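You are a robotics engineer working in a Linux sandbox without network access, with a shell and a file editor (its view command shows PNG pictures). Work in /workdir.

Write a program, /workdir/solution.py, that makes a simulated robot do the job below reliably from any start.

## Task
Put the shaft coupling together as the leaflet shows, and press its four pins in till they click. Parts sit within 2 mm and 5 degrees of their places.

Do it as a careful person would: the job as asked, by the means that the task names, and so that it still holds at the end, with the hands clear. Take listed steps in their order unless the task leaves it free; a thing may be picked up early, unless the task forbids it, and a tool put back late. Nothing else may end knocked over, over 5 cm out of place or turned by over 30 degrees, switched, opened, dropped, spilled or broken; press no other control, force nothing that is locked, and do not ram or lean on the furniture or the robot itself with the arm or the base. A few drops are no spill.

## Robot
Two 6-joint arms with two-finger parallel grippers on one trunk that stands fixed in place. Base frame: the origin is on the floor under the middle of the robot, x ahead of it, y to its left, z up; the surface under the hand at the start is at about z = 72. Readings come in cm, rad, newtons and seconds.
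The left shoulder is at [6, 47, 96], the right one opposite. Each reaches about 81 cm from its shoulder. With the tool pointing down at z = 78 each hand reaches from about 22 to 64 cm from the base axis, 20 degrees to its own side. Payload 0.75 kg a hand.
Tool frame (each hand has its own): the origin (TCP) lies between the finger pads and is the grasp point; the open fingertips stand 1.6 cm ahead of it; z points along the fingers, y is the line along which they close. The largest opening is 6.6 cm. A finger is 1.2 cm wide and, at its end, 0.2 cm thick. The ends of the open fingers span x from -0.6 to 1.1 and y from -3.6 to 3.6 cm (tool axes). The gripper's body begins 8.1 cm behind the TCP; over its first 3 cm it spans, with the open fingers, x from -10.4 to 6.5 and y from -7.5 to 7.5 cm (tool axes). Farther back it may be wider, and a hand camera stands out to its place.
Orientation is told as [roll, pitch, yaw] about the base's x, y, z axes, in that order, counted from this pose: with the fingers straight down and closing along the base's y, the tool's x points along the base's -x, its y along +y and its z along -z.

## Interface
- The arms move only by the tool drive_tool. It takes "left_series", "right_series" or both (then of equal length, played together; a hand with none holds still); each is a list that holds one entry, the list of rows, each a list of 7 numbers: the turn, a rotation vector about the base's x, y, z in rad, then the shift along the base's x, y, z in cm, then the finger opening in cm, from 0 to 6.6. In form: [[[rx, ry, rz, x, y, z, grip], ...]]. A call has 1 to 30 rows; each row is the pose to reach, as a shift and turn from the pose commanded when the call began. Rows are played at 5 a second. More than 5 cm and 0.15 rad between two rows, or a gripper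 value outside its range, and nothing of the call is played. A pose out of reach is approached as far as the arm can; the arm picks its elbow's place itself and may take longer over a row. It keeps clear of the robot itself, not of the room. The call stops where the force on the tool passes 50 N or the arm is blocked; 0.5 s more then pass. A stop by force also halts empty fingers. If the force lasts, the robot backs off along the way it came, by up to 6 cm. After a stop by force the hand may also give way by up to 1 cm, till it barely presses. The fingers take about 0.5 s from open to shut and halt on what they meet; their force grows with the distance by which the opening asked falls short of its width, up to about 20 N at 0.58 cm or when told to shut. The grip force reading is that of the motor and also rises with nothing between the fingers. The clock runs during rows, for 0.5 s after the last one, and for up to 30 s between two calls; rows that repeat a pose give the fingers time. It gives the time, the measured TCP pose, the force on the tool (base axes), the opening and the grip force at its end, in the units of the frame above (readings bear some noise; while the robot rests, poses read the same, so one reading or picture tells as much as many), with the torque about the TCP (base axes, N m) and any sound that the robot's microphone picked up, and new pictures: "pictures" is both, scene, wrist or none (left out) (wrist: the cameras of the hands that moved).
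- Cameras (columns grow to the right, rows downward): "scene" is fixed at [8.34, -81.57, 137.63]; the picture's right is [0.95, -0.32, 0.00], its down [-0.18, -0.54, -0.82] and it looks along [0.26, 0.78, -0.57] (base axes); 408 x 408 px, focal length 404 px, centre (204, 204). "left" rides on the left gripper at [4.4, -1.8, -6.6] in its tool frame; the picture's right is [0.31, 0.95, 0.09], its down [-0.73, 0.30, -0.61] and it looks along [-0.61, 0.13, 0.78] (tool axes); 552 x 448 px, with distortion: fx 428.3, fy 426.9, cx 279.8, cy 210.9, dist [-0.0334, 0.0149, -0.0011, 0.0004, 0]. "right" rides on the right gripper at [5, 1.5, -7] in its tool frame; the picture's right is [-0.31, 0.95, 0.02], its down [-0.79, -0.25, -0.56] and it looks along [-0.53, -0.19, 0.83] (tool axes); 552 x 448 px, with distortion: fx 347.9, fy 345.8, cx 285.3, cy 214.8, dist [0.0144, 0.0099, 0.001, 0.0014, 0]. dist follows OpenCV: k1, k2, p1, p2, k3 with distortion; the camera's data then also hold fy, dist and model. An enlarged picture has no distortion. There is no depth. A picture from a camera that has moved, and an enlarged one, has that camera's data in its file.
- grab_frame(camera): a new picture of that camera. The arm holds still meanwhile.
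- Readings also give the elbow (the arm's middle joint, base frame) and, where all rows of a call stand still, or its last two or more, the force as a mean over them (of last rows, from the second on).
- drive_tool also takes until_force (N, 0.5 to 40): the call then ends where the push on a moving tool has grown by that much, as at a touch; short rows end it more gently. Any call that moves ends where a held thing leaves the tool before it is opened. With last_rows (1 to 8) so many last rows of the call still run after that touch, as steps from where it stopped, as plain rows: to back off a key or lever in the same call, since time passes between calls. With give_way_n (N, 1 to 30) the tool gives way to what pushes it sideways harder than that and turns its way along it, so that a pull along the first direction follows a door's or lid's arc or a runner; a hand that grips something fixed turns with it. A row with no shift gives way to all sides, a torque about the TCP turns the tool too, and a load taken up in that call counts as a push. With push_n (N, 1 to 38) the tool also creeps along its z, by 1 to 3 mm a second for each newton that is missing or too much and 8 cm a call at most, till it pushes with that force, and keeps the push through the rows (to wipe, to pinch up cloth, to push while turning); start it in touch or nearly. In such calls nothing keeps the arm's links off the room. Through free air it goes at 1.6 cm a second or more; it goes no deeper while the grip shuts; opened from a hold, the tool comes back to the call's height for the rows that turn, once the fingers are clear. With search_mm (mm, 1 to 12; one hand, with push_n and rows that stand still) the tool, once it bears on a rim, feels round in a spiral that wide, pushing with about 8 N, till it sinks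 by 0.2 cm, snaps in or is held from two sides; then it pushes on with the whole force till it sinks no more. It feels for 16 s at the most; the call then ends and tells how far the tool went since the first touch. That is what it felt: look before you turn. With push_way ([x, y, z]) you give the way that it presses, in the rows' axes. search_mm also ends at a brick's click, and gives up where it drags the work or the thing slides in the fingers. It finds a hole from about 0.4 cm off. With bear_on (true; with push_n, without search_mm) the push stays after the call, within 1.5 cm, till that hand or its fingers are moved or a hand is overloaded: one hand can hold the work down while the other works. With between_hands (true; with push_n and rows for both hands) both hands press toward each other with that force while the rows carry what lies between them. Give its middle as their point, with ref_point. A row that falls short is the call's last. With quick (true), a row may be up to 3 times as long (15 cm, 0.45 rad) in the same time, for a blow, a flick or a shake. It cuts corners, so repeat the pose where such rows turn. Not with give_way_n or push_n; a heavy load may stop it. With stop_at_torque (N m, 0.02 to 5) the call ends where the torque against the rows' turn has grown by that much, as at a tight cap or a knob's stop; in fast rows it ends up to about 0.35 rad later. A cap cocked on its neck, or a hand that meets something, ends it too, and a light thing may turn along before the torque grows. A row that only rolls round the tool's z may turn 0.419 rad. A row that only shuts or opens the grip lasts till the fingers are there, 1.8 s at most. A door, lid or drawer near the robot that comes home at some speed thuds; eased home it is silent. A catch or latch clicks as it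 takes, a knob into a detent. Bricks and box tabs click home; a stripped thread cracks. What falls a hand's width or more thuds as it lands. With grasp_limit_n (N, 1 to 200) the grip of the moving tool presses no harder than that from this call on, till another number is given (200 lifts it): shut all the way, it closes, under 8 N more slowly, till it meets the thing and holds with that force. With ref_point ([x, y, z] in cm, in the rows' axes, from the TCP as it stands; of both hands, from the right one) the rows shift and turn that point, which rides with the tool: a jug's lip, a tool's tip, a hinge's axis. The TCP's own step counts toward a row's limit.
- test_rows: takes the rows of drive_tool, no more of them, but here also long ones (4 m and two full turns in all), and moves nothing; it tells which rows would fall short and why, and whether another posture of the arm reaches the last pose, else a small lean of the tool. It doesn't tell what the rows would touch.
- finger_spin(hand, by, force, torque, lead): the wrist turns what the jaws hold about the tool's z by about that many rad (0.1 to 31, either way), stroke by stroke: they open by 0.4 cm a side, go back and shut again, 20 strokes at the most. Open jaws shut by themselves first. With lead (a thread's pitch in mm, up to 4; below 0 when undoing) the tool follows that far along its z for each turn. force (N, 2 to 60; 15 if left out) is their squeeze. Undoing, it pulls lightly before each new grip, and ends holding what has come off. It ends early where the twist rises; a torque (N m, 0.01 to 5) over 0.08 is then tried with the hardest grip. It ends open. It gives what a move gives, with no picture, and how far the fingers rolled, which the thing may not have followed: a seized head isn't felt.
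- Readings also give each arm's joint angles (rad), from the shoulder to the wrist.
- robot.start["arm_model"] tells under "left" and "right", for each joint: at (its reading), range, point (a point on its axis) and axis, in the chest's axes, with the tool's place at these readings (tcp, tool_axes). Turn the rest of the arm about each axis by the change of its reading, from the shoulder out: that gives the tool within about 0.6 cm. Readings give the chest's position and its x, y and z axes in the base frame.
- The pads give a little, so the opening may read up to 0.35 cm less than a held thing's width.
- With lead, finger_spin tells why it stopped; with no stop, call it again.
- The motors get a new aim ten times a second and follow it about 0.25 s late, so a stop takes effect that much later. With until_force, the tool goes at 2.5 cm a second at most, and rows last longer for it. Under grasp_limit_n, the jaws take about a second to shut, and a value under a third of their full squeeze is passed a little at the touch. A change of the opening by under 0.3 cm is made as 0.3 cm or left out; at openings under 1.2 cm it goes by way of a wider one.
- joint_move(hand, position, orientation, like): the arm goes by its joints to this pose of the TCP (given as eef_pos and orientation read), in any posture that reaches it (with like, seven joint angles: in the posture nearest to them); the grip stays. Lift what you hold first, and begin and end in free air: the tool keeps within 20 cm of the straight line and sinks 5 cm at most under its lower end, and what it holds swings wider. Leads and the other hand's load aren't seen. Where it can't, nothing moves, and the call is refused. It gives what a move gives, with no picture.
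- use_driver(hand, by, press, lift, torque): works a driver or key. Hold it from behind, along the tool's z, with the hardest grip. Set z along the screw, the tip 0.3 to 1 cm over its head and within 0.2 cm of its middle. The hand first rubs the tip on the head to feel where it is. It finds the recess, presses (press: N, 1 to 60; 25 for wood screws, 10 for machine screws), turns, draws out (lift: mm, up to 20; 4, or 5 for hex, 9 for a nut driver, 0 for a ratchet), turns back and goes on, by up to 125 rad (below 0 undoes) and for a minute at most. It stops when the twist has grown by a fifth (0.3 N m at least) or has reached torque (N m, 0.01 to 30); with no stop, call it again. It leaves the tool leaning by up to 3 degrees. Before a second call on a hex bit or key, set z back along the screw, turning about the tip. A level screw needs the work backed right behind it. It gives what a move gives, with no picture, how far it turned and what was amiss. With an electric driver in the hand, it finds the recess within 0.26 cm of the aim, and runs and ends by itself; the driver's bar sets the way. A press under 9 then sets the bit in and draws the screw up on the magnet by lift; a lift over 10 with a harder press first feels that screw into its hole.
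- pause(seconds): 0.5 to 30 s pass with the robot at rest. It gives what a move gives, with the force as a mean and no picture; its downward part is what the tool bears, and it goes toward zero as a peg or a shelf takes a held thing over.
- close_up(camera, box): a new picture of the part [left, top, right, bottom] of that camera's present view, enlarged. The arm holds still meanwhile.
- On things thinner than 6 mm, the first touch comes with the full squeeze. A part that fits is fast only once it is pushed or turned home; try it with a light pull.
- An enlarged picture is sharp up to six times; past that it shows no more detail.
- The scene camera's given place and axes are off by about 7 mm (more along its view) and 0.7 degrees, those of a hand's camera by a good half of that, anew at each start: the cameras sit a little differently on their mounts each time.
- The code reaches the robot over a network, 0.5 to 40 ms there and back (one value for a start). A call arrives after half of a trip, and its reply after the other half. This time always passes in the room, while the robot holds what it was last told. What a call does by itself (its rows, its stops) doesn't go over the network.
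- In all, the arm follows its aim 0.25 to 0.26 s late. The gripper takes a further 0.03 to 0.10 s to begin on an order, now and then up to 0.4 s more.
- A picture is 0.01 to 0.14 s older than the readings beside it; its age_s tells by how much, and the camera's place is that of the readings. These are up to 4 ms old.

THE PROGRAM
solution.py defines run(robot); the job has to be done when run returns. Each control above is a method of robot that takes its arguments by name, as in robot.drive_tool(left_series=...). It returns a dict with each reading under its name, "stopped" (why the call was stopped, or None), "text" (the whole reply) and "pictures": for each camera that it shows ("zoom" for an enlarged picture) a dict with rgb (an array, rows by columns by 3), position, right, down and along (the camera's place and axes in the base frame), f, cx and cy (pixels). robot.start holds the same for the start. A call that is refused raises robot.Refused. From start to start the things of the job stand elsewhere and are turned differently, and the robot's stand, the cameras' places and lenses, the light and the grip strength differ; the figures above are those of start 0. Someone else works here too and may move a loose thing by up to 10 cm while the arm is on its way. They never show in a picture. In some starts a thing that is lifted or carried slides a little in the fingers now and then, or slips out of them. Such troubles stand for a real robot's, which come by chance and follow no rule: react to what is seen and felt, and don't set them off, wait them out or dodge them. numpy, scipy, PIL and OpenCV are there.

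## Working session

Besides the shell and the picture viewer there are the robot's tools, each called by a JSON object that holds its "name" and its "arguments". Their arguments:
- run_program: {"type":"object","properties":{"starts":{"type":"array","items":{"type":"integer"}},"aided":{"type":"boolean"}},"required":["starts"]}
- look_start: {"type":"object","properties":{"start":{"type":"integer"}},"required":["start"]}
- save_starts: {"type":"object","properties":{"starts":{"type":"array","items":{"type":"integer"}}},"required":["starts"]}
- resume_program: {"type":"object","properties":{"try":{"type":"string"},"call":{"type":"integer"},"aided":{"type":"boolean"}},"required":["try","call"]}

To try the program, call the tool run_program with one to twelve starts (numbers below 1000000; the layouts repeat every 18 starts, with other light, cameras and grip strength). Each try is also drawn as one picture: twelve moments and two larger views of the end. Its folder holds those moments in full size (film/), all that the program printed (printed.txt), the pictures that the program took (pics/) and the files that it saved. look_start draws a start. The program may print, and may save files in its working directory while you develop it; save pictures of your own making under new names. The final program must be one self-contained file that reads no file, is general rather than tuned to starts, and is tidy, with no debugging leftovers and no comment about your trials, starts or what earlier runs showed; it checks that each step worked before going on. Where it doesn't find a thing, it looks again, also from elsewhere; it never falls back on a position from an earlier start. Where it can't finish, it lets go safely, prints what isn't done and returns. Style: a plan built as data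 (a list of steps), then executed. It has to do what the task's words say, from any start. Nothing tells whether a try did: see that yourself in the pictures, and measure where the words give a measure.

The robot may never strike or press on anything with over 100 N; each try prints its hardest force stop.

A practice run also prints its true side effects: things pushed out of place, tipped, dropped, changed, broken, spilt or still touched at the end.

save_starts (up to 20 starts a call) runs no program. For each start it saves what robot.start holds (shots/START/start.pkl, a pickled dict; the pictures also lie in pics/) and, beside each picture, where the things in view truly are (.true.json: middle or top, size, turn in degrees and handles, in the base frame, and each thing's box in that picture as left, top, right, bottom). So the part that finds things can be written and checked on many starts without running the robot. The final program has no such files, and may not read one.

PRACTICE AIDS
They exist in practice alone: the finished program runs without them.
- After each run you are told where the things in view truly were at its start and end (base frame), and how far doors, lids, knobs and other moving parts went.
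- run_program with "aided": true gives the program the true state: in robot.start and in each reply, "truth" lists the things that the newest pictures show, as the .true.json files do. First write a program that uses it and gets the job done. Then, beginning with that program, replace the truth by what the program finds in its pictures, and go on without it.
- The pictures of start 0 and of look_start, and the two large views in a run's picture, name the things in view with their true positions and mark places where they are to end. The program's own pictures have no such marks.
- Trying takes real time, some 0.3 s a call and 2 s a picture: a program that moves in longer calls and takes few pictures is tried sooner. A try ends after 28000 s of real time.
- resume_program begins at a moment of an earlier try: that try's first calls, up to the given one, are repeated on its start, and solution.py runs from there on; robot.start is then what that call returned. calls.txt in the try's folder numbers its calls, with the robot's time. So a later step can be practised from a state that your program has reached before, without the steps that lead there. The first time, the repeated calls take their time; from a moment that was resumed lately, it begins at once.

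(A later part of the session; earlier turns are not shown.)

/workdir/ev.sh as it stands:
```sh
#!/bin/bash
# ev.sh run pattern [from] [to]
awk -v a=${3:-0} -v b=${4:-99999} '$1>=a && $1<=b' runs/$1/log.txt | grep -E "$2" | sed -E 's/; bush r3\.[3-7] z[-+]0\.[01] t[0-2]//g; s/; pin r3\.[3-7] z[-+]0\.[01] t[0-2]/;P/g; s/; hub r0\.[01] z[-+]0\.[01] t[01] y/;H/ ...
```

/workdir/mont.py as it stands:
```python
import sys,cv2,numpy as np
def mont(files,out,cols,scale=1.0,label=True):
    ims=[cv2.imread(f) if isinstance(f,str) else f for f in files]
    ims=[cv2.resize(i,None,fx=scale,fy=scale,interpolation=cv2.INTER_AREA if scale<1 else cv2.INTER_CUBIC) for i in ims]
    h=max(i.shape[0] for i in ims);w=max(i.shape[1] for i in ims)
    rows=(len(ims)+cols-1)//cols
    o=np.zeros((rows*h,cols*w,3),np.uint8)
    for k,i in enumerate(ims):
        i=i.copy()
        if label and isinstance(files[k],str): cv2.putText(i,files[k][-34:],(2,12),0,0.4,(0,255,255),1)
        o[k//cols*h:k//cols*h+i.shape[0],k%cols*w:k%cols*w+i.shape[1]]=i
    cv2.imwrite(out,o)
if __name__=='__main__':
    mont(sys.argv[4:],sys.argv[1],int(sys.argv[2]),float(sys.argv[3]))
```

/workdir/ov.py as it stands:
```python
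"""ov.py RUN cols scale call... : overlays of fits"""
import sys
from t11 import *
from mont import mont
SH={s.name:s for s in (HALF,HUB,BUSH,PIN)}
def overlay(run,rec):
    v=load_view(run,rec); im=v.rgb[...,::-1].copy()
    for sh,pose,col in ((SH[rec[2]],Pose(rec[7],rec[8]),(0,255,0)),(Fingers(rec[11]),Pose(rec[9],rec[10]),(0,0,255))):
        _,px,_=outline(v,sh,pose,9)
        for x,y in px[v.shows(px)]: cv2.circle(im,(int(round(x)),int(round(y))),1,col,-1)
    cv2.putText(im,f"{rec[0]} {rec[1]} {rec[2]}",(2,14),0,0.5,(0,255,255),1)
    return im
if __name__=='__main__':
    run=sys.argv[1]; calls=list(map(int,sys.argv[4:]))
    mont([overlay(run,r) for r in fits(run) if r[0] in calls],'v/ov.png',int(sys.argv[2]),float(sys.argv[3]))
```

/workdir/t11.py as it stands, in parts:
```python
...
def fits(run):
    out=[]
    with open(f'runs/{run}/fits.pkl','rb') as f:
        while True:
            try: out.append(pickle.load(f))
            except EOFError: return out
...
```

{"name": "run_program", "arguments": {"starts": [99,100,102,104,105,106,107,101,98], "aided": true}}

```text
start 99: the program ran to its end; ended at 784 s after 694 calls; force stops 0; side effects: none; picture: runs/029_start99/film.png
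truly, at the start (base frame, cm): coupling half middle [44.7, -3.9, 75.2], turned 137.0 degrees; coupling hub middle [51.0, 23.5, 73.8], turned 84.0 degrees; rubber bush middle [42.5, 31.7, 72.7], turned -146.0 degrees; rubber bush middle [39.5, 25.5, 72.7], turned 171.0 degrees; rubber bush middle [37.3, 21.5, 72.7], turned -115.0 degrees; rubber bush middle [37.5, 14.7, 72.7], turned 71.0 degrees; coupling pin middle [35.8, -23.1, 73.8], turned 119.0 degrees; coupling pin middle [31.7, -29.6, 73.8], turned 49.0 degrees; coupling pin middle [45.0, -26.4, 73.8], turned 66.0 degrees; coupling pin middle [41.8, -37.3, 73.8], turned 82.0 degrees; coupling bush tray middle [45.7, 23.4, 72.1], turned -100.0 degrees; coupling pin tray middle [40.2, -29.0, 72.4], turned -121.0 degrees; flapped carton near flap middle [68.5, -2.1, 83.5], turned to 163.9 degrees (shut 0.0, open 186.0)
truly, at the end (base frame, cm): coupling half middle [34.7, -1.9, 75.2], turned 140.0 degrees; coupling hub middle [34.7, -1.9, 78.3], turned 50.0 degrees; rubber bush middle [34.4, 1.6, 75.4], turned 60.0 degrees; coupling pin middle [35.0, -5.4, 76.7], turned 148.0 degrees; coupling pin middle [38.2, -1.6, 76.7], turned 48.0 degrees; coupling pin middle [31.2, -2.2, 76.7], turned 61.0 degrees; coupling pin middle [34.4, 1.6, 76.7], turned 136.0 degrees; coupling pin tray middle [40.2, -29.0, 72.4], turned -121.0 degrees; coupling bush tray middle [45.7, 23.3, 72.1], turned -100.0 degrees; shaft coupling leaflet middle [67.7, -35.2, 84.7], turned -98.0 degrees
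truly, parts that move: flapped carton near flap turns from 0 (shut) to 186 (open) degrees: 163.9 at the start, 163.9 to 163.9 on the way, 163.9 at the end; flapped carton right flap turns from 0 (shut) to 178 (open) degrees: 178 at the start, 178 to 178 on the way, 178 at the end
The coupling is put together.
clicks 4 time 784.3
T half[34.7, -1.9, 75.2]/140/0; hub r0.0 z-0.0 t0 y0; bush r3.5 z+0.0 t0; bush r3.5 z+0.0 t0; bush r3.5 z+0.0 t0; bush r3.5 z+0.0 t0; pin r3.5 z+0.0 t0; pin r3.5 z+0.0 t0; pin r3.5 z+0.0 t0; pin r3.5 z+0.0 t0
calls 694 real 1206 cpu 22

start 100: the program ran to its end; ended at 857 s after 783 calls; force stops 1, the hardest at 52 N; side effects: none; picture: runs/029_start100/film.png
truly, at the start (base frame, cm): coupling half middle [32.6, -10.3, 75.9], turned 29.0 degrees; coupling hub middle [43.4, 17.8, 74.5], turned -115.0 degrees; rubber bush middle [30.1, 26.3, 73.4], turned -1.0 degrees; rubber bush middle [30.3, 20.4, 73.4], turned -168.0 degrees; rubber bush middle [31.6, 15.6, 73.4], turned -5.0 degrees; rubber bush middle [32.1, 5.3, 73.4], turned 30.0 degrees; coupling pin middle [27.4, -29.1, 74.5], turned -154.0 degrees; coupling pin middle [26.7, -40.1, 74.5], turned -24.0 degrees; coupling pin middle [34.2, -30.9, 74.5], turned 14.0 degrees; coupling pin middle [36.0, -39.9, 74.5], turned 35.0 degrees; coupling pin tray middle [31.8, -33.7, 73.1], turned -91.0 degrees; flapped carton near flap middle [57.9, -5.9, 82.1], turned to 181.1 degrees (shut 0.0, open 186.0); coupling bush tray middle [36.9, 16.4, 72.8], turned -86.0 degrees; shaft coupling leaflet middle [60.5, -39.5, 85.4], turned -94.0 degrees; flapped carton right flap middle [71.9, -18.6, 83.4], turned to 168.5 degrees (shut 0.0, open 178.0); crumpled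 plastic bag middle [73.4, -8.6, 84.4]
truly, at the end (base frame, cm): coupling half middle [29.8, -2.6, 75.9], turned 8.0 degrees; coupling hub middle [29.8, -2.6, 79.0], turned -172.0 degrees; rubber bush middle [27.0, -0.5, 76.1], turned -22.0 degrees; rubber bush middle [31.9, 0.2, 76.1], turned 156.0 degrees; coupling pin middle [32.6, -4.7, 77.4], turned -79.0 degrees; coupling pin middle [27.0, -0.5, 77.4], turned 62.0 degrees; coupling pin middle [27.7, -5.4, 77.4], turned 48.0 degrees; coupling pin middle [31.9, 0.2, 77.4], turned 80.0 degrees; coupling pin tray middle [31.8, -33.7, 73.1], turned -90.0 degrees; steel sleeve middle [44.5, 57.0, 73.3], turned -126.0 degrees; shaft coupling leaflet middle [60.5, -39.5, 85.4], turned -94.0 degrees; coupling bush tray middle [36.9, 16.4, 72.8], turned -86.0 degrees
truly, parts that move: flapped carton near flap turns from 0 (shut) to 186 (open) degrees: 181.1 at the start, 181.1 to 181.1 on the way, 181.1 at the end; flapped carton right flap turns from 0 (shut) to 178 (open) degrees: 168.5 at the start, 168.5 to 168.5 on the way, 168.5 at the end; flapped carton left flap turns from 0 (shut) to 130 (open) degrees: 123.2 at the start, 123.2 to 123.2 on the way, 123.2 at the end
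set bush 1 into the coupling half: stopped (left hand): the force on the tool passed its limit at 52 N (the readings are from after the stop); the commanded pose is now the measured one
set bush 1 into the coupling half: the hand does not get to its place
set bush 1 into the coupling half: the hand does not get to its place
The coupling is put together.
clicks 4 time 856.6
T half[29.8, -2.6, 75.9]/8/0; hub r0.0 z-0.0 t0 y0; bush r3.5 z-0.0 t0; bush r3.5 z-0.0 t0; bush r3.5 z-0.0 t0; bush r3.5 z-0.0 t0; pin r3.5 z+0.0 t0; pin r3.5 z+0.0 t0; pin r3.5 z+0.0 t0; pin r3.5 z+0.0 t0
calls 783 real 1250 cpu 26

start 102: the program ran to its end; ended at 800 s after 713 calls; force stops 0; side effects: none; picture: runs/029_start102/film.png
truly, at the start (base frame, cm): coupling half middle [44.2, -1.1, 75.5], turned 70.0 degrees; coupling hub middle [30.3, -26.9, 74.0], turned 134.0 degrees; rubber bush middle [41.3, -37.6, 72.9], turned -171.0 degrees; rubber bush middle [42.3, -32.8, 72.9], turned -158.0 degrees; rubber bush middle [41.7, -26.7, 72.9], turned -44.0 degrees; rubber bush middle [42.0, -21.8, 72.9], turned -105.0 degrees; coupling pin middle [39.8, 15.6, 74.0], turned -36.0 degrees; coupling pin middle [40.4, 25.7, 74.0], turned -66.0 degrees; coupling pin middle [31.3, 14.7, 74.0], turned -102.0 degrees; coupling pin middle [30.6, 23.3, 74.0], turned -176.0 degrees; coupling bush tray middle [36.4, -27.9, 72.3], turned 88.0 degrees; coupling pin tray middle [36.2, 21.0, 72.6], turned 93.0 degrees; shaft coupling leaflet middle [61.0, -35.8, 84.9], turned -91.0 degrees; flapped carton near flap middle [60.3, -2.5, 82.7], turned to 172.4 degrees (shut 0.0, open 186.0); steel sleeve middle [65.6, 20.8, 78.3], turned 93.0 degrees; steel sleeve middle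 [65.5, 23.9, 78.3], turned 40.0 degrees
truly, at the end (base frame, cm): coupling half middle [35.1, 0.0, 75.5], turned 74.0 degrees; coupling hub middle [35.1, 0.0, 78.5], turned 165.0 degrees; coupling pin middle [33.4, 3.1, 76.9], turned -49.0 degrees; coupling pin middle [38.2, 1.7, 76.9], turned -31.0 degrees; coupling pin middle [32.1, -1.7, 76.9], turned -43.0 degrees; coupling pin middle [36.8, -3.0, 76.9], turned 171.0 degrees; coupling bush tray middle [36.4, -27.9, 72.3], turned 88.0 degrees; coupling pin tray middle [36.1, 21.0, 72.6], turned 94.0 degrees; shaft coupling leaflet middle [61.0, -35.8, 84.9], turned -91.0 degrees
truly, parts that move: flapped carton near flap turns from 0 (shut) to 186 (open) degrees: 172.4 at the start, 172.4 to 172.4 on the way, 172.4 at the end
The coupling is put together.
clicks 4 time 800.5
T half[35.1, 0.0, 75.5]/74/0; hub r0.0 z-0.1 t0 y1; bush r3.5 z-0.1 t0; bush r3.5 z-0.1 t0; bush r3.5 z-0.1 t0; bush r3.4 z-0.1 t0; pin r3.5 z-0.1 t0; pin r3.5 z-0.1 t0; pin r3.4 z-0.1 t0; pin r3.4 z-0.1 t1
calls 713 real 1297 cpu 24

start 104: the program ran to its end; ended at 781 s after 721 calls; force stops 0; side effects: none; picture: runs/029_start104/film.png
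truly, at the start (base frame, cm): coupling half middle [42.5, -7.1, 75.5], turned 65.0 degrees; coupling hub middle [45.8, 14.9, 74.1], turned -6.0 degrees; rubber bush middle [30.5, 23.5, 73.0], turned -105.0 degrees; rubber bush middle [33.7, 17.5, 73.0], turned -131.0 degrees; rubber bush middle [33.8, 14.0, 73.0], turned 173.0 degrees; rubber bush middle [34.4, 4.7, 73.0], turned 149.0 degrees; coupling pin middle [35.9, -22.6, 74.1], turned -68.0 degrees; coupling pin middle [36.6, -31.2, 74.1], turned -82.0 degrees; coupling pin middle [44.7, -20.1, 74.1], turned -137.0 degrees; coupling pin middle [43.9, -31.4, 74.1], turned -156.0 degrees; coupling bush tray middle [39.4, 16.2, 72.4], turned -82.0 degrees; flapped carton near flap middle [61.2, -0.7, 83.3], turned to 167.8 degrees (shut 0.0, open 186.0); coupling pin tray middle [40.4, -27.8, 72.7], turned -80.0 degrees; steel sleeve middle [61.5, 25.4, 77.1], turned 93.0 degrees; steel sleeve middle [66.8, 23.2, 78.3], turned 89.0 degrees; steel sleeve middle [63.8, 23.8, 73.5], turned -2.0 degrees
truly, at the end (base frame, cm): coupling half middle [30.5, -2.8, 75.5], turned 61.0 degrees; coupling hub middle [30.5, -2.7, 78.6], turned -29.0 degrees; rubber bush middle [31.5, -6.1, 75.7], turned -151.0 degrees; rubber bush middle [27.2, -3.7, 75.7], turned -149.0 degrees; rubber bush middle [29.6, 0.6, 75.7], turned 143.0 degrees; coupling pin middle [31.5, -6.1, 77.0], turned -25.0 degrees; coupling pin middle [33.9, -1.8, 77.0], turned -61.0 degrees; coupling pin middle [27.2, -3.7, 77.0], turned -130.0 degrees; coupling pin middle [29.6, 0.6, 77.0], turned -105.0 degrees; coupling pin tray middle [40.4, -27.8, 72.7], turned -80.0 degrees; coupling bush tray middle [39.4, 16.2, 72.4], turned -82.0 degrees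; steel sleeve middle [65.5, 34.6, 79.2], turned 35.0 degrees; steel sleeve middle [61.5, 25.4, 77.1], turned 93.0 degrees; steel sleeve middle [63.8, 30.1, 76.8], turned -92.0 degrees; shaft coupling leaflet middle [68.0, -32.8, 85.0], turned -86.0 degrees; steel sleeve middle [68.3, 29.5, 80.8], turned -130.0 degrees
truly, parts that move: flapped carton near flap turns from 0 (shut) to 186 (open) degrees: 167.8 at the start, 167.8 to 167.8 on the way, 167.8 at the end; flapped carton right flap turns from 0 (shut) to 178 (open) degrees: 173.1 at the start, 173.1 to 173.1 on the way, 173.1 at the end
set bush 1 into the coupling half: the bush is not where it was
The coupling is put together.
clicks 4 time 780.7
T half[30.5, -2.8, 75.5]/61/0; hub r0.1 z-0.0 t0 y0; bush r3.5 z+0.0 t0; bush r3.4 z+0.0 t0; bush r3.4 z+0.0 t0; bush r3.5 z+0.0 t0; pin r3.4 z+0.0 t0; pin r3.5 z+0.0 t0; pin r3.4 z+0.0 t0; pin r3.5 z+0.0 t0
calls 721 real 1223 cpu 25

start 105: the program ran to its end; ended at 625 s after 636 calls; force stops 0; side effects: none; picture: runs/029_start105/film.png
truly, at the start (base frame, cm): coupling half middle [48.2, -1.7, 76.5], turned 177.0 degrees; coupling hub middle [44.9, -24.3, 75.1], turned 155.0 degrees; rubber bush middle [32.1, -18.7, 74.0], turned -179.0 degrees; rubber bush middle [30.8, -23.3, 74.0], turned 31.0 degrees; rubber bush middle [30.9, -26.9, 74.0], turned 122.0 degrees; rubber bush middle [32.1, -35.0, 74.0], turned -44.0 degrees; coupling pin middle [37.5, 28.5, 75.1], turned -155.0 degrees; coupling pin middle [35.9, 18.2, 75.1], turned 23.0 degrees; coupling pin middle [45.4, 28.4, 75.1], turned -53.0 degrees; coupling pin middle [43.7, 16.5, 75.1], turned -68.0 degrees; coupling pin tray middle [40.7, 22.4,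 73.7], turned -94.0 degrees; coupling bush tray middle [38.2, -24.8, 73.4], turned -81.0 degrees; flapped carton near flap middle [66.3, 5.6, 82.7], turned to 181.3 degrees (shut 0.0, open 186.0); shaft coupling leaflet middle [64.8, -27.6, 86.0], turned -92.0 degrees; steel sleeve middle [67.0, 32.6, 79.7], turned 105.0 degrees
truly, at the end (base frame, cm): coupling half middle [35.1, 0.7, 76.5], turned 172.0 degrees; coupling hub middle [35.1, 0.8, 79.6], turned 172.0 degrees; coupling pin middle [37.6, 28.2, 75.2], turned -174.0 degrees; coupling pin middle [35.9, 18.2, 75.1], turned 23.0 degrees; coupling pin middle [45.4, 28.4, 75.1], turned -53.0 degrees; coupling pin middle [43.7, 16.5, 75.1], turned -68.0 degrees; coupling bush tray middle [38.2, -24.8, 73.4], turned -81.0 degrees; coupling pin tray middle [40.7, 22.4, 73.7], turned -94.0 degrees; shaft coupling leaflet middle [64.8, -27.6, 86.0], turned -92.0 degrees
truly, parts that move: flapped carton near flap turns from 0 (shut) to 186 (open) degrees: 181.3 at the start, 181.3 to 181.3 on the way, 181.3 at the end
set pin 1 into the hub: stopped in row 6 (left hand): the held thing left the tool; the commanded pose is now the measured one
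set pin 1 into the hub: the pin cannot be made out from close by
set pin 1 into the hub: the pin cannot be made out from close by
set pin 1 into the hub: the pin cannot be made out from close by
set pin 1 into the hub: the pin cannot be made out from close by
set pin 1 into the hub: the pin cannot be made out from close by
set pin 1 into the hub: the pin cannot be made out from close by
Not done: set pin 1 into the hub; set pin 2 into the hub; set pin 3 into the hub; set pin 4 into the hub; press the pins in till they click
T half[35.1, 0.7, 76.5]/172/0; hub r0.1 z-0.0 t0 y0; bush r3.5 z+0.0 t0; bush r3.4 z+0.0 t0; bush r3.6 z+0.0 t0; bush r3.6 z+0.0 t0
calls 636 real 745 cpu 23

start 106: the program ran to its end; ended at 783 s after 694 calls; force stops 0; side effects: none; picture: runs/029_start106/film.png
truly, at the start (base frame, cm): coupling half middle [38.0, -3.9, 76.1], turned -147.0 degrees; coupling hub middle [42.5, 22.5, 74.6], turned 55.0 degrees; rubber bush middle [28.7, 31.5, 73.5], turned 39.0 degrees; rubber bush middle [31.0, 26.2, 73.5], turned 36.0 degrees; rubber bush middle [29.6, 18.4, 73.5], turned 157.0 degrees; rubber bush middle [29.5, 13.3, 73.5], turned 157.0 degrees; coupling pin middle [27.3, -27.8, 74.6], turned 11.0 degrees; coupling pin middle [29.7, -32.4, 74.6], turned 103.0 degrees; coupling pin middle [36.2, -28.1, 74.6], turned 142.0 degrees; coupling pin middle [37.0, -36.7, 74.6], turned -88.0 degrees; coupling bush tray middle [35.5, 22.6, 72.9], turned -94.0 degrees; flapped carton near flap middle [58.4, 3.5, 82.6], turned to 178.3 degrees (shut 0.0, open 186.0); steel sleeve middle [65.4, 22.6, 78.9], turned 94.0 degrees; steel sleeve middle [61.8, 29.2, 77.3], turned -87.0 degrees; steel sleeve middle [65.2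, 25.8, 78.9], turned 40.0 degrees; coupling pin tray middle [33.9, -30.6, 73.2], turned -88.0 degrees
truly, at the end (base frame, cm): coupling half middle [34.6, -0.8, 76.1], turned -149.0 degrees; coupling hub middle [34.6, -0.8, 79.1], turned 31.0 degrees; rubber bush middle [31.2, -0.1, 76.2], turned 150.0 degrees; coupling pin middle [33.8, -4.2, 77.5], turned 25.0 degrees; coupling pin middle [38.0, -1.7, 77.5], turned 85.0 degrees; coupling pin middle [31.2, 0.0, 77.5], turned 115.0 degrees; coupling pin middle [35.5, 2.5, 77.5], turned -43.0 degrees; coupling pin tray middle [33.9, -30.6, 73.2], turned -88.0 degrees; coupling bush tray middle [35.5, 22.6, 72.9], turned -94.0 degrees; shaft coupling leaflet middle [63.6, -29.8, 85.5], turned -84.0 degrees
truly, parts that move: flapped carton near flap turns from 0 (shut) to 186 (open) degrees: 178.3 at the start, 178.3 to 178.3 on the way, 178.3 at the end; flapped carton right flap turns from 0 (shut) to 178 (open) degrees: 165.2 at the start, 165.2 to 165.2 on the way, 165.2 at the end
The coupling is put together.
clicks 4 time 783.4
T half[34.6, -0.8, 76.1]/-149/0; hub r0.0 z-0.1 t0 y0; bush r3.4 z-0.1 t0; bush r3.6 z-0.1 t0; bush r3.5 z-0.1 t0; bush r3.5 z-0.1 t0; pin r3.5 z-0.1 t0; pin r3.5 z-0.1 t0; pin r3.5 z-0.1 t0; pin r3.4 z-0.1 t0
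calls 694 real 1173 cpu 23

start 107: the program ran to its end; ended at 842 s after 782 calls; force stops 0; side effects: none; picture: runs/029_start107/film.png
truly, at the start (base frame, cm): coupling half middle [42.2, -3.5, 75.8], turned -153.0 degrees; coupling hub middle [34.9, 21.4, 74.4], turned -169.0 degrees; rubber bush middle [27.1, 29.1, 73.3], turned -18.0 degrees; rubber bush middle [27.1, 22.1, 73.3], turned 42.0 degrees; rubber bush middle [25.3, 18.6, 73.3], turned -5.0 degrees; rubber bush middle [26.3, 10.9, 73.3], turned -70.0 degrees; coupling pin middle [28.5, -21.8, 74.4], turned 13.0 degrees; coupling pin middle [28.4, -34.9, 74.4], turned 98.0 degrees; coupling pin middle [38.5, -25.2, 74.4], turned -79.0 degrees; coupling pin middle [38.2, -34.5, 74.4], turned -122.0 degrees; coupling bush tray middle [31.7, 20.1, 72.7], turned -94.0 degrees; flapped carton near flap middle [58.6, 1.0, 83.6], turned to 168.2 degrees (shut 0.0, open 186.0); coupling pin tray middle [33.6, -27.8, 73.0], turned -89.0 degrees; steel sleeve middle [57.8, 32.8, 79.0], turned 110.0 degrees; steel sleeve middle [60.4, 26.7, 77.1], turned -70.0 degrees; steel sleeve middle [60.3, 31.6, 79.5], turned 57.0 degrees
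truly, at the end (base frame, cm): coupling half middle [32.4, -2.7, 75.8], turned -157.0 degrees; coupling hub middle [32.4, -2.7, 78.9], turned -157.0 degrees; rubber bush middle [29.1, -1.3, 76.1], turned -74.0 degrees; coupling pin middle [29.1, -1.3, 77.4], turned -28.0 degrees; coupling pin middle [35.6, -4.0, 77.3], turned 81.0 degrees; coupling pin middle [31.0, -5.9, 77.3], turned -55.0 degrees; coupling pin middle [33.7, 0.6, 77.3], turned -83.0 degrees; coupling pin tray middle [33.6, -27.8, 73.0], turned -89.0 degrees; coupling bush tray middle [31.7, 20.1, 72.7], turned -94.0 degrees; steel sleeve middle [60.3, 31.6, 79.5], turned 57.0 degrees; shaft coupling leaflet middle [65.2, -31.4, 85.3], turned -82.0 degrees; steel sleeve middle [64.8, 27.8, 81.1], turned -108.0 degrees; steel sleeve middle [64.1, 28.6, 78.9], turned 28.0 degrees; steel sleeve middle [64.7, 24.4, 78.7], turned 56.0 degrees; rusty steel sleeve middle [67.9, 24.0, 81.3], turned -95.0 degrees; steel sleeve middle [65.7, 21.5, 78.6], turned 110.0 degrees
truly, parts that move: flapped carton near flap turns from 0 (shut) to 186 (open) degrees: 168.2 at the start, 168.2 to 168.2 on the way, 168.2 at the end; flapped carton right flap turns from 0 (shut) to 178 (open) degrees: 167.6 at the start, 167.6 to 167.6 on the way, 167.6 at the end
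press the bushes home: stopped in row 4 (right hand): the held thing left the tool; the commanded pose is now the measured one
The coupling is put together.
clicks 4 time 841.5
T half[32.4, -2.7, 75.8]/-157/0; hub r0.0 z+0.0 t1 y0; bush r3.5 z+0.0 t0; bush r3.5 z+0.0 t0; bush r3.6 z+0.1 t1; pin r3.6 z+0.1 t0; pin r3.5 z+0.0 t0; pin r3.5 z+0.0 t1; pin r3.5 z+0.0 t0
calls 782 real 1190 cpu 25

start 101: the program ran to its end; ended at 832 s after 753 calls; force stops 0; side effects: none; picture: runs/029_start101/film.png
truly, at the start (base frame, cm): coupling half middle [35.1, -3.5, 75.5], turned 151.0 degrees; coupling hub middle [39.8, -23.4, 74.1], turned -50.0 degrees; rubber bush middle [28.8, -13.5, 73.0], turned 8.0 degrees; rubber bush middle [30.6, -20.3, 73.0], turned 91.0 degrees; rubber bush middle [29.1, -25.5, 73.0], turned -124.0 degrees; rubber bush middle [31.8, -30.7, 73.0], turned 48.0 degrees; coupling pin middle [22.9, 24.2, 74.1], turned -90.0 degrees; coupling pin middle [24.5, 14.9, 74.1], turned -154.0 degrees; coupling pin middle [31.9, 27.4, 74.1], turned -38.0 degrees; coupling pin middle [32.9, 15.9, 74.1], turned 78.0 degrees; coupling bush tray middle [35.7, -22.2, 72.4], turned -83.0 degrees; coupling pin tray middle [28.0, 22.4, 72.7], turned -83.0 degrees; flapped carton near flap middle [57.7, 6.6, 81.1], turned to 186.0 degrees (shut 0.0, open 186.0); rusty steel sleeve middle [56.9, 30.4, 81.0], turned -111.0 degrees
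truly, at the end (base frame, cm): coupling half middle [32.5, -0.9, 75.5], turned 153.0 degrees; coupling hub middle [32.5, -0.9, 78.6], turned -27.0 degrees; coupling pin middle [35.8, 0.1, 77.0], turned -85.0 degrees; coupling pin middle [29.1, -2.0, 77.0], turned -159.0 degrees; coupling pin middle [33.5, -4.3, 77.1], turned -56.0 degrees; coupling pin middle [31.4, 2.4, 77.1], turned 62.0 degrees; coupling pin tray middle [28.0, 22.4, 72.7], turned -83.0 degrees; coupling bush tray middle [35.7, -22.2, 72.4], turned -83.0 degrees; full carton middle [59.6, 34.6, 78.0], turned -86.0 degrees; shaft coupling leaflet middle [62.8, -26.3, 85.0], turned -82.0 degrees
truly, parts that move: flapped carton near flap turns from 0 (shut) to 186 (open) degrees: 186 at the start, 186 to 186 on the way, 186 at the end
press the bushes home: the coupling half is not where it was
press the bushes home: the coupling half is not where it was
The coupling is put together.
clicks 4 time 831.5
T half[32.5, -0.9, 75.5]/153/0; hub r0.0 z-0.0 t0 y0; bush r3.6 z+0.0 t0; bush r3.5 z+0.0 t0; bush r3.5 z+0.0 t0; bush r3.4 z+0.0 t0; pin r3.4 z+0.0 t0; pin r3.6 z+0.0 t0; pin r3.5 z+0.1 t0; pin r3.5 z+0.1 t0
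calls 753 real 1315 cpu 27

start 98: the program ran to its end; ended at 756 s after 776 calls; force stops 0; side effects: none; picture: runs/029_start98/film.png
truly, at the start (base frame, cm): coupling half middle [42.1, -4.8, 75.9], turned -19.0 degrees; coupling hub middle [36.6, -24.9, 74.5], turned 24.0 degrees; rubber bush middle [26.2, -18.4, 73.4], turned -156.0 degrees; rubber bush middle [25.1, -22.1, 73.4], turned 48.0 degrees; coupling pin middle [30.9, 22.6, 74.5], turned -112.0 degrees; coupling pin middle [32.0, 13.6, 74.5], turned 110.0 degrees; coupling pin middle [37.6, 23.3, 74.5], turned -170.0 degrees; coupling pin middle [40.5, 16.7, 74.5], turned -85.0 degrees; coupling bush tray middle [30.4, -26.5, 72.8], turned -93.0 degrees; flapped carton near flap middle [59.0, -3.7, 82.4], turned to 178.3 degrees (shut 0.0, open 186.0); coupling pin tray middle [35.9, 18.6, 73.1], turned -83.0 degrees; shaft coupling leaflet middle [60.2, -36.6, 85.4], turned -97.0 degrees; flapped carton right flap middle [72.2, -17.3, 83.4], turned to 168.1 degrees (shut 0.0, open 178.0)
truly, at the end (base frame, cm): coupling half middle [35.3, 1.0, 75.9], turned -23.0 degrees; coupling hub middle [35.3, 1.0, 78.9], turned 66.0 degrees; rubber bush middle [34.0, 4.2, 76.0], turned 111.0 degrees; coupling pin middle [36.6, -2.3, 77.4], turned -120.0 degrees; coupling pin middle [34.0, 4.2, 77.3], turned 106.0 degrees; coupling pin middle [38.5, 2.2, 77.4], turned -130.0 degrees; coupling pin middle [32.0, -0.3, 77.3], turned -42.0 degrees; coupling bush tray middle [30.4, -26.5, 72.8], turned -93.0 degrees; shaft coupling leaflet middle [60.2, -36.6, 85.4], turned -97.0 degrees; coupling pin tray middle [35.9, 18.7, 73.1], turned -83.0 degrees; steel sleeve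 middle [67.2, 35.8, 79.0], turned 70.0 degrees; steel sleeve middle [66.4, 62.2, 92.7], turned -79.0 degrees; steel sleeve middle [67.5, 61.1, 94.6], turned 61.0 degrees; steel sleeve middle [65.3, 29.5, 77.2], turned -110.0 degrees; steel sleeve middle [68.4, 33.3, 79.6], turned 16.0 degrees; steel sleeve middle [71.3, 57.0, 93.2], turned -40.0 degrees
truly, parts that move: flapped carton near flap turns from 0 (shut) to 186 (open) degrees: 178.3 at the start, 178.3 to 178.3 on the way, 178.3 at the end; flapped carton right flap turns from 0 (shut) to 178 (open) degrees: 168.1 at the start, 168.1 to 168.1 on the way, 168.1 at the end; flapped carton left flap turns from 0 (shut) to 130 (open) degrees: 114.4 at the start, 114.4 to 114.4 on the way, 114.4 at the end
The coupling is put together.
clicks 4 time 756.0
T half[35.3, 1.0, 75.9]/-23/0; hub r0.0 z-0.1 t0 y-1; bush r3.5 z-0.1 t0; bush r3.5 z-0.1 t0; pin r3.5 z+0.0 t1; pin r3.5 z-0.1 t0; pin r3.4 z+0.0 t0; pin r3.5 z-0.1 t0
calls 776 real 1187 cpu 25
```

```bash
cd /workdir; grep -n SETBACK runs/029_start10[0157]/log.txt | cut -c1-130; ./ev.sh 029_start105 "took|spot|SETB" 425 480 | head -24
```

```text
runs/029_start100/log.txt:44:90 SETBACK stopped (left hand): the force on the tool passed its limit at 52 N (the readings are from
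runs/029_start100/log.txt:60:122 SETBACK the hand does not get to its place T half[29.6, -2.4, 75.9]/10/0
runs/029_start100/log.txt:76:154 SETBACK the hand does not get to its place T half[29.7, -2.6, 75.9]/8/0
runs/029_start101/log.txt:128:281 SETBACK the coupling half is not where it was T half[32.4, -1.0, 75.5]/152/0; bush r3.4 z+0.9 t0
runs/029_start101/log.txt:136:297 SETBACK the coupling half is not where it was T half[32.4, -1.0, 75.5]/152/0; bush r3.4 z+0.9 t0
runs/029_start105/log.txt:192:435 SETBACK stopped in row 6 (left hand): the held thing left the tool; the commanded pose is now th
runs/029_start105/log.txt:204:469 SETBACK the pin cannot be made out from close by T half[35.1, 0.7, 76.5]/172/0; hub r0.1 z-0.0 t
runs/029_start105/log.txt:216:502 SETBACK the pin cannot be made out from close by T half[35.1, 0.7, 76.5]/172/0; hub r0.1 z-0.0 t
runs/029_start105/log.txt:228:535 SETBACK the pin cannot be made out from close by T half[35.1, 0.7, 76.5]/172/0; hub r0.1 z-0.0 t
runs/029_start105/log.txt:240:568 SETBACK the pin cannot be made out from close by T half[35.1, 0.7, 76.5]/172/0; hub r0.1 z-0.0 t
runs/029_start105/log.txt:252:601 SETBACK the pin cannot be made out from close by T half[35.1, 0.7, 76.5]/172/0; hub r0.1 z-0.0 t
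runs/029_start105/log.txt:264:634 SETBACK the pin cannot be made out from close by T half[35.1, 0.7, 76.5]/172/0; hub r0.1 z-0.0 t
runs/029_start107/log.txt:171:337 SETBACK stopped in row 4 (right hand): the held thing left the tool; the commanded pose is now t
428 spot pin 0.77 [37.5 28.81 73.13] off [0.02 0.13 -0.12] lean [-0.55 0.25]
433 took pin 1.48 [0.22 -0.02 5.04] [0. 0. -1.]
435 SETBACK stopped in row 6 (left hand): the held thing left the tool; the commanded pose is now the measured one T 35.1,0.7/172/0;H0
440 spot hub 0.80 [35.18 1.22 77.97] off [-0.05 0.01 -0.11] lean [-0.03 0.05]
445 spot pin 0.82 [38.2 27.56 73.86] off [-0.32 0.58 0.79] lean [-7.43 4.8]
449 spot pin 0.35 [35.55 26.08 71.07] off [-0.42 1.98 -2.83] lean [-4.6 6.29]
453 spot pin 0.81 [35.3 24.56 72.91] off [-0.23 0.06 -0.16] lean [-0.76 -0.57]
457 spot pin 0.32 [35.13 25.67 71.45] off [-0.44 1.47 -1.55] lean [1.12 -2.48]
461 spot pin 0.81 [35.55 24.28 72.98] off [-0.22 0. -0.09] lean [0.03 -0.05]
465 spot pin 0.30 [34.91 26.14 72.07] off [-0.66 1.84 -0.91] lean [-6.7 -2.44]
469 spot pin 0.81 [35.57 24.25 73.03] off [-0.24 -0. -0.04] lean [-0.06 -0.05]
469 SETBACK the pin cannot be made out from close by T 35.1,0.7/172/0;H0
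473 spot hub 0.77 [34.53 0.17 78.12] off [-0.65 -1.05 0.15] lean [8.08 -4.21]
478 spot pin 0.83 [37.95 27.79 73.71] off [-0.24 0.36 0.64] lean [-7.7 4.63]
```

```bash
cd /workdir && ./ev.sh 029_start100 "." 40 175 | grep -v "room\|warm" | cut -c1-150 | head -70
```

```text
40 spot bush 0.35 [52.93 -49.98 72.46] off [-0.53 -0.03 0.06] lean [3.82 0.2]
41 spot bush 0.46 [26.76 -38.9 66.99] off [-0.1 -0.43 -5.41] lean [2.39 -1.]
42 spot bush 0.34 [54.44 -56.74 69.62] off [1.81 -1.68 -2.78] lean [9.04 7.1]
43 spot pin 0.72 [36.12 -38.16 72.94] off [-0.4 0.36 0.54] lean [-3.92 0.72]
43 table 72.27
43 ===== bring the half within reach of both hands
47 spot half 0.64 [33.02 -12.48 72.22] off [0.75 -1.77 0.28] lean [3.37 -0.6]
47 work spot [33.16 -11.69 72.25] [30.16 -3.69 72.25]
52 spot half 0.68 [33.15 -11.62 72.29] off [-0.01 0.06 0.05] lean [0.04 0.16]
56 took half 1.76 [0.22 0.03 7.16] [-0. -0. -1.]
57 drag 2.00 0.46 [-0.58 1.96 -0.12 0.01 0.02 -0.03] T 32.0,-8.4/25/0
58 drag 2.28 0.11 [-1.59 4.13 -0.23 0.01 0.02 -0.02] T 30.9,-6.2/24/0
59 drag 2.34 0.04 [-2.54 6.4 -0.27 0.01 0.01 -0.02] T 29.9,-3.9/22/0
60 drag 2.37 -0.04 [-3.18 7.98 -0.33 0.01 0.01 -0.02] T 29.2,-2.3/21/0
63 ===== set bush 1 into the half
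70 spot half 0.68 [29.53 -3.16 72.19] off [-0.32 0.46 0.26] lean [1.29 1.5]
70 filled [] T 29.2,-2.3/21/0
75 spot bush 0.82 [32.04 4.85 72.16] off [0.13 -0. -0.51] lean [-0.06 -0.18]
79 spot bush 0.82 [31.99 4.62 72.56] off [-0.15 -0.19 0.38] lean [0.24 0.06]
81 stance 0 [-58.47 -62.88 0.]
84 spot bush 0.81 [32.04 4.66 72.51] off [0.06 -0.02 -0.04] lean [0.08 -0.25]
90 SETBACK stopped (left hand): the force on the tool passed its limit at 52 N (the readings are from after the stop); the commanded pose is now the m
90 ===== set bush 1 into the half
96 spot half 0.69 [29.58 -2.89 72.2] off [0.41 -0.04 0.04] lean [-0.15 0.27]
96 filled [] T 29.6,-2.3/10/0
101 spot bush 0.80 [32.04 4.91 72.18] off [0.1 0.02 -0.49] lean [-0.21 -0.22]
105 spot bush 0.83 [32.03 4.65 72.55] off [-0.11 -0.16 0.35] lean [0.28 0.11]
107 stance 0 [-58.42 -63.2 0.]
110 spot bush 0.81 [32.04 4.67 72.52] off [0.04 -0.04 -0.01] lean [0.04 -0.2]
116 settle 3 [0.54 0.26 0.04] spare 10.70 [-10.26 -1.54 1.84 -5.07 -4.32 0.8]
117 settle 4 [0.53 0.29 0.03] spare 10.70 [-10.5 1.56 -4.14 -4.59 4.53 -0.14]
118 settle 5 [0.53 0.28 0.02] spare 10.70 [-10.29 -1.76 3.11 -5.11 -5.37 0.84]
119 settle 6 [0.52 0.28 0.02] spare 10.70 [-11. -0.45 0.34 -2.45 -2.04 -1.6]
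120 settle 7 [0.51 0.31 0.02] spare 10.70 [-10.34 -0.01 -0.5 -4.8 0.71 5.33]
121 settle 8 [0.51 0.27 0.01] spare 10.70 [-10.33 -0.17 0.22 -3.69 -2.21 -2.19]
122 settle 9 [0.42 0.29 -0.01] spare 10.70 [-10.6 -0.47 1.5 1.32 -1.26 -2.46]
122 SETBACK the hand does not get to its place T 29.6,-2.4/10/0
122 ===== set bush 1 into the half
128 spot half 0.69 [29.62 -3.05 72.19] off [0.1 -0.13 -0.01] lean [-0.08 0.4]
128 filled [] T 29.6,-2.4/10/0
133 spot bush 0.81 [32.06 4.87 72.18] off [0.15 0.01 -0.49] lean [-0.22 -0.16]
137 spot bush 0.83 [32.04 4.6 72.52] off [-0.1 -0.17 0.32] lean [0.29 -0.04]
139 stance 0 [-58.4 -63.28 0.]
142 spot bush 0.80 [32.08 4.65 72.51] off [0.03 -0.01 0.] lean [0.07 -0.17]
148 settle 3 [0.25 0.31 -0.16] spare 10.70 [-7.11 2.02 2.62 -1.21 -0.58 -0.75]
149 settle 4 [0.25 0.31 -0.16] spare 10.70 [-7.11 2.07 2.52 -1.2 -0.44 1.24]
150 settle 5 [0.24 0.23 -0.04] spare 10.70 [-6.11 1.35 -0.94 -1.04 3.69 -0.04]
151 settle 6 [0.26 0.16 -0.05] spare 10.70 [-6.6 0.43 1.3 1.1 -2.73 -1.52]
152 settle 7 [0.26 0.16 -0.05] spare 10.70 [-6.6 0.43 1.3 1.1 -2.73 -1.52]
153 settle 8 [0.26 0.16 -0.05] spare 10.70 [-6.6 0.43 1.3 1.1 -2.73 -1.52]
154 settle 9 [0.26 0.16 -0.05] spare 10.70 [-6.6 0.43 1.3 1.1 -2.73 -1.52]
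154 SETBACK the hand does not get to its place T 29.7,-2.6/8/0
154 ===== set bush 1 into the half
160 spot half 0.69 [29.69 -3.23 72.18] off [0.16 -0.16 0.01] lean [-0.23 0.37]
160 filled [] T 29.7,-2.6/8/0
165 spot bush 0.81 [32.04 4.83 72.19] off [0.13 -0.01 -0.48] lean [-0.03 -0.18]
169 spot bush 0.83 [32.03 4.65 72.53] off [-0.1 -0.17 0.32] lean [0.12 -0.01]
171 stance 0 [-58.41 -63.39 0.]
174 spot bush 0.81 [32.11 4.67 72.53] off [0.07 -0. -0.] lean [0.09 -0.19]
```

```bash
cd /workdir && ./ev.sh 029_start107 "press|SETB" 322 345 | cut -c1-150; ./ev.sh 029_start101 "spot|SETB|room" 262 320 | cut -c1-130; export OMP_NUM_THREADS=1; python3 - <<'EOF'
from ov import *
ims=[overlay('029_start101',r) for r in fits('029_start101') if r[0] in (277,280,281)]+[overlay('029_start105',r) for r in fits('029_start105') if r[0] in (445,449,453)]
mont(ims,'v/ov.png',3,0.8)
EOF
```

```text
323 press 3.00 [0.03 0.07 1.15] F [-4.20 -4.00 10.90] T 32.3,-2.4/-155/0; bush r3.4 z+0.9 t1; bush r3.6 z+0.9 t0; bush r3.5 z+0.9 t1; bush r3.5 z+0.9 
324 press 7.00 [0.07 0.04 1.05] F [0.50 -1.40 9.70] T 32.3,-2.4/-155/0; bush r3.4 z+0.9 t1; bush r3.6 z+0.9 t0; bush r3.5 z+0.8 t3; bush r3.5 z+0.9 t1
325 press 11.00 [0.06 -0.02 0.97] F [0.30 0.20 11.70] T 32.3,-2.4/-155/0; bush r3.4 z+0.9 t1; bush r3.6 z+0.9 t0; bush r3.6 z+0.8 t6; bush r3.5 z+0.9 
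326 press 15.00 [0.1 -0.05 0.82] F [0.70 -1.10 15.20] T 32.3,-2.4/-155/0; bush r3.4 z+0.9 t1; bush r3.6 z+0.9 t0; bush r3.6 z+0.7 t9; bush r3.5 z+0.9 
327 press 17.50 [0.14 -0.1 0.75] F [-2.70 -6.50 20.80] T 32.3,-2.4/-155/0; bush r3.4 z+0.9 t1; bush r3.6 z+0.9 t0; bush r3.6 z+0.7 t10; bush r3.5 z+0.
328 press 20.00 [0.16 -0.15 0.57] F [3.40 0.30 22.30] T 32.3,-2.4/-155/0; bush r3.4 z+0.9 t1; bush r3.6 z+0.9 t0; bush r3.6 z+0.6 t15; bush r3.5 z+0.9
329 press 20.00 [0.16 -0.24 0.34] F [-3.70 -6.90 21.80] T 32.3,-2.4/-155/0; bush r3.4 z+0.9 t1; bush r3.6 z+0.9 t0; bush r3.5 z+0.5 t27; bush r3.5 z+0
330 press 20.00 [0.1 -0.21 0.02] F [0.50 -2.70 23.30] T 32.3,-2.4/-155/0; bush r3.4 z+0.9 t1; bush r3.6 z+0.9 t0; bush r3.6 z+0.4 t25; bush r3.5 z+0.9
331 press 20.00 [0.1 -0.2 0.01] F [-4.70 -8.40 24.20] T 32.3,-2.4/-155/0; bush r3.4 z+0.9 t1; bush r3.6 z+0.9 t0; bush r3.6 z+0.4 t25; bush r3.5 z+0.9
332 press 22.50 [0.11 -0.21 0.01] F [-3.20 -8.70 28.20] T 32.3,-2.4/-155/0; bush r3.4 z+0.9 t1; bush r3.6 z+0.9 t0; bush r3.6 z+0.4 t25; bush r3.5 z+0
333 press 25.00 [0.12 -0.21 0.01] F [-0.90 -3.50 34.90] T 32.3,-2.4/-155/0; bush r3.4 z+0.9 t1; bush r3.6 z+0.9 t0; bush r3.6 z+0.4 t25; bush r3.5 z+0
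334 press 27.50 [0.12 -0.21 0.01] F [-3.90 -8.50 36.20] T 32.3,-2.4/-155/0; bush r3.4 z+0.9 t1; bush r3.6 z+0.9 t0; bush r3.6 z+0.4 t25; bush r3.5 z+0
335 press 30.00 [0.14 -0.23 0.01] F [-0.40 -0.80 41.40] T 32.3,-2.4/-155/0; bush r3.4 z+0.9 t1; bush r3.6 z+0.9 t0; bush r3.6 z+0.4 t25; bush r3.5 z+1
337 SETBACK stopped in row 4 (right hand): the held thing left the tool; the commanded pose is now the measured one T 32.4,-2.7/-157/0; bush r3.5 z+0.
337 ===== press the bushes home
271 spot half 0.77 [32.79 -0.92 71.69] off [0.18 0.19 -0.02] lean [-0.38 0.44]
277 spot half 0.69 [32.63 -0.92 71.66] off [-0.05 0.1 -0.01] lean [0.16 0.2]
280 spot half 0.00 [32.54 -0.78 71.66] off [-0.06 0.11 -0.01] lean [0.01 0.12]
281 spot half 0.00 [32.54 -0.78 71.68] off [-0.05 0.11 0.01] lean [0.03 0.14]
281 SETBACK the half is not where it was T 32.4,-1.0/152/0; bush r3.4 z+0.9 t0; bush r3.5 z+1.0 t1; bush r3.4 z+0.6 t1; bush r3.6 
287 spot half 0.76 [32.61 -0.97 71.71] off [0.01 -0.08 0.04] lean [-0.13 -0.19]
293 spot half 0.68 [32.61 -0.89 71.66] off [-0.05 0.12 -0.05] lean [0.05 0.13]
296 spot half 0.00 [32.57 -0.79 71.64] off [-0.02 0.08 -0.02] lean [0.1 0.26]
297 spot half 0.00 [32.62 -0.81 71.66] off [0.04 0.07 -0.] lean [0.03 0.31]
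297 SETBACK the half is not where it was T 32.4,-1.0/152/0; bush r3.4 z+0.9 t0; bush r3.5 z+1.0 t1; bush r3.4 z+0.6 t1; bush r3.6 
303 spot half 0.76 [32.62 -1.01 71.69] off [0.04 -0.14 0.03] lean [-0.09 -0.18]
309 spot half 0.70 [32.64 -0.9 71.63] off [-0.03 0.14 -0.07] lean [0.09 0.18]
312 spot half 0.77 [32.53 -0.8 71.72] off [-0.07 0.08 0.08] lean [0.16 -0.02]
```

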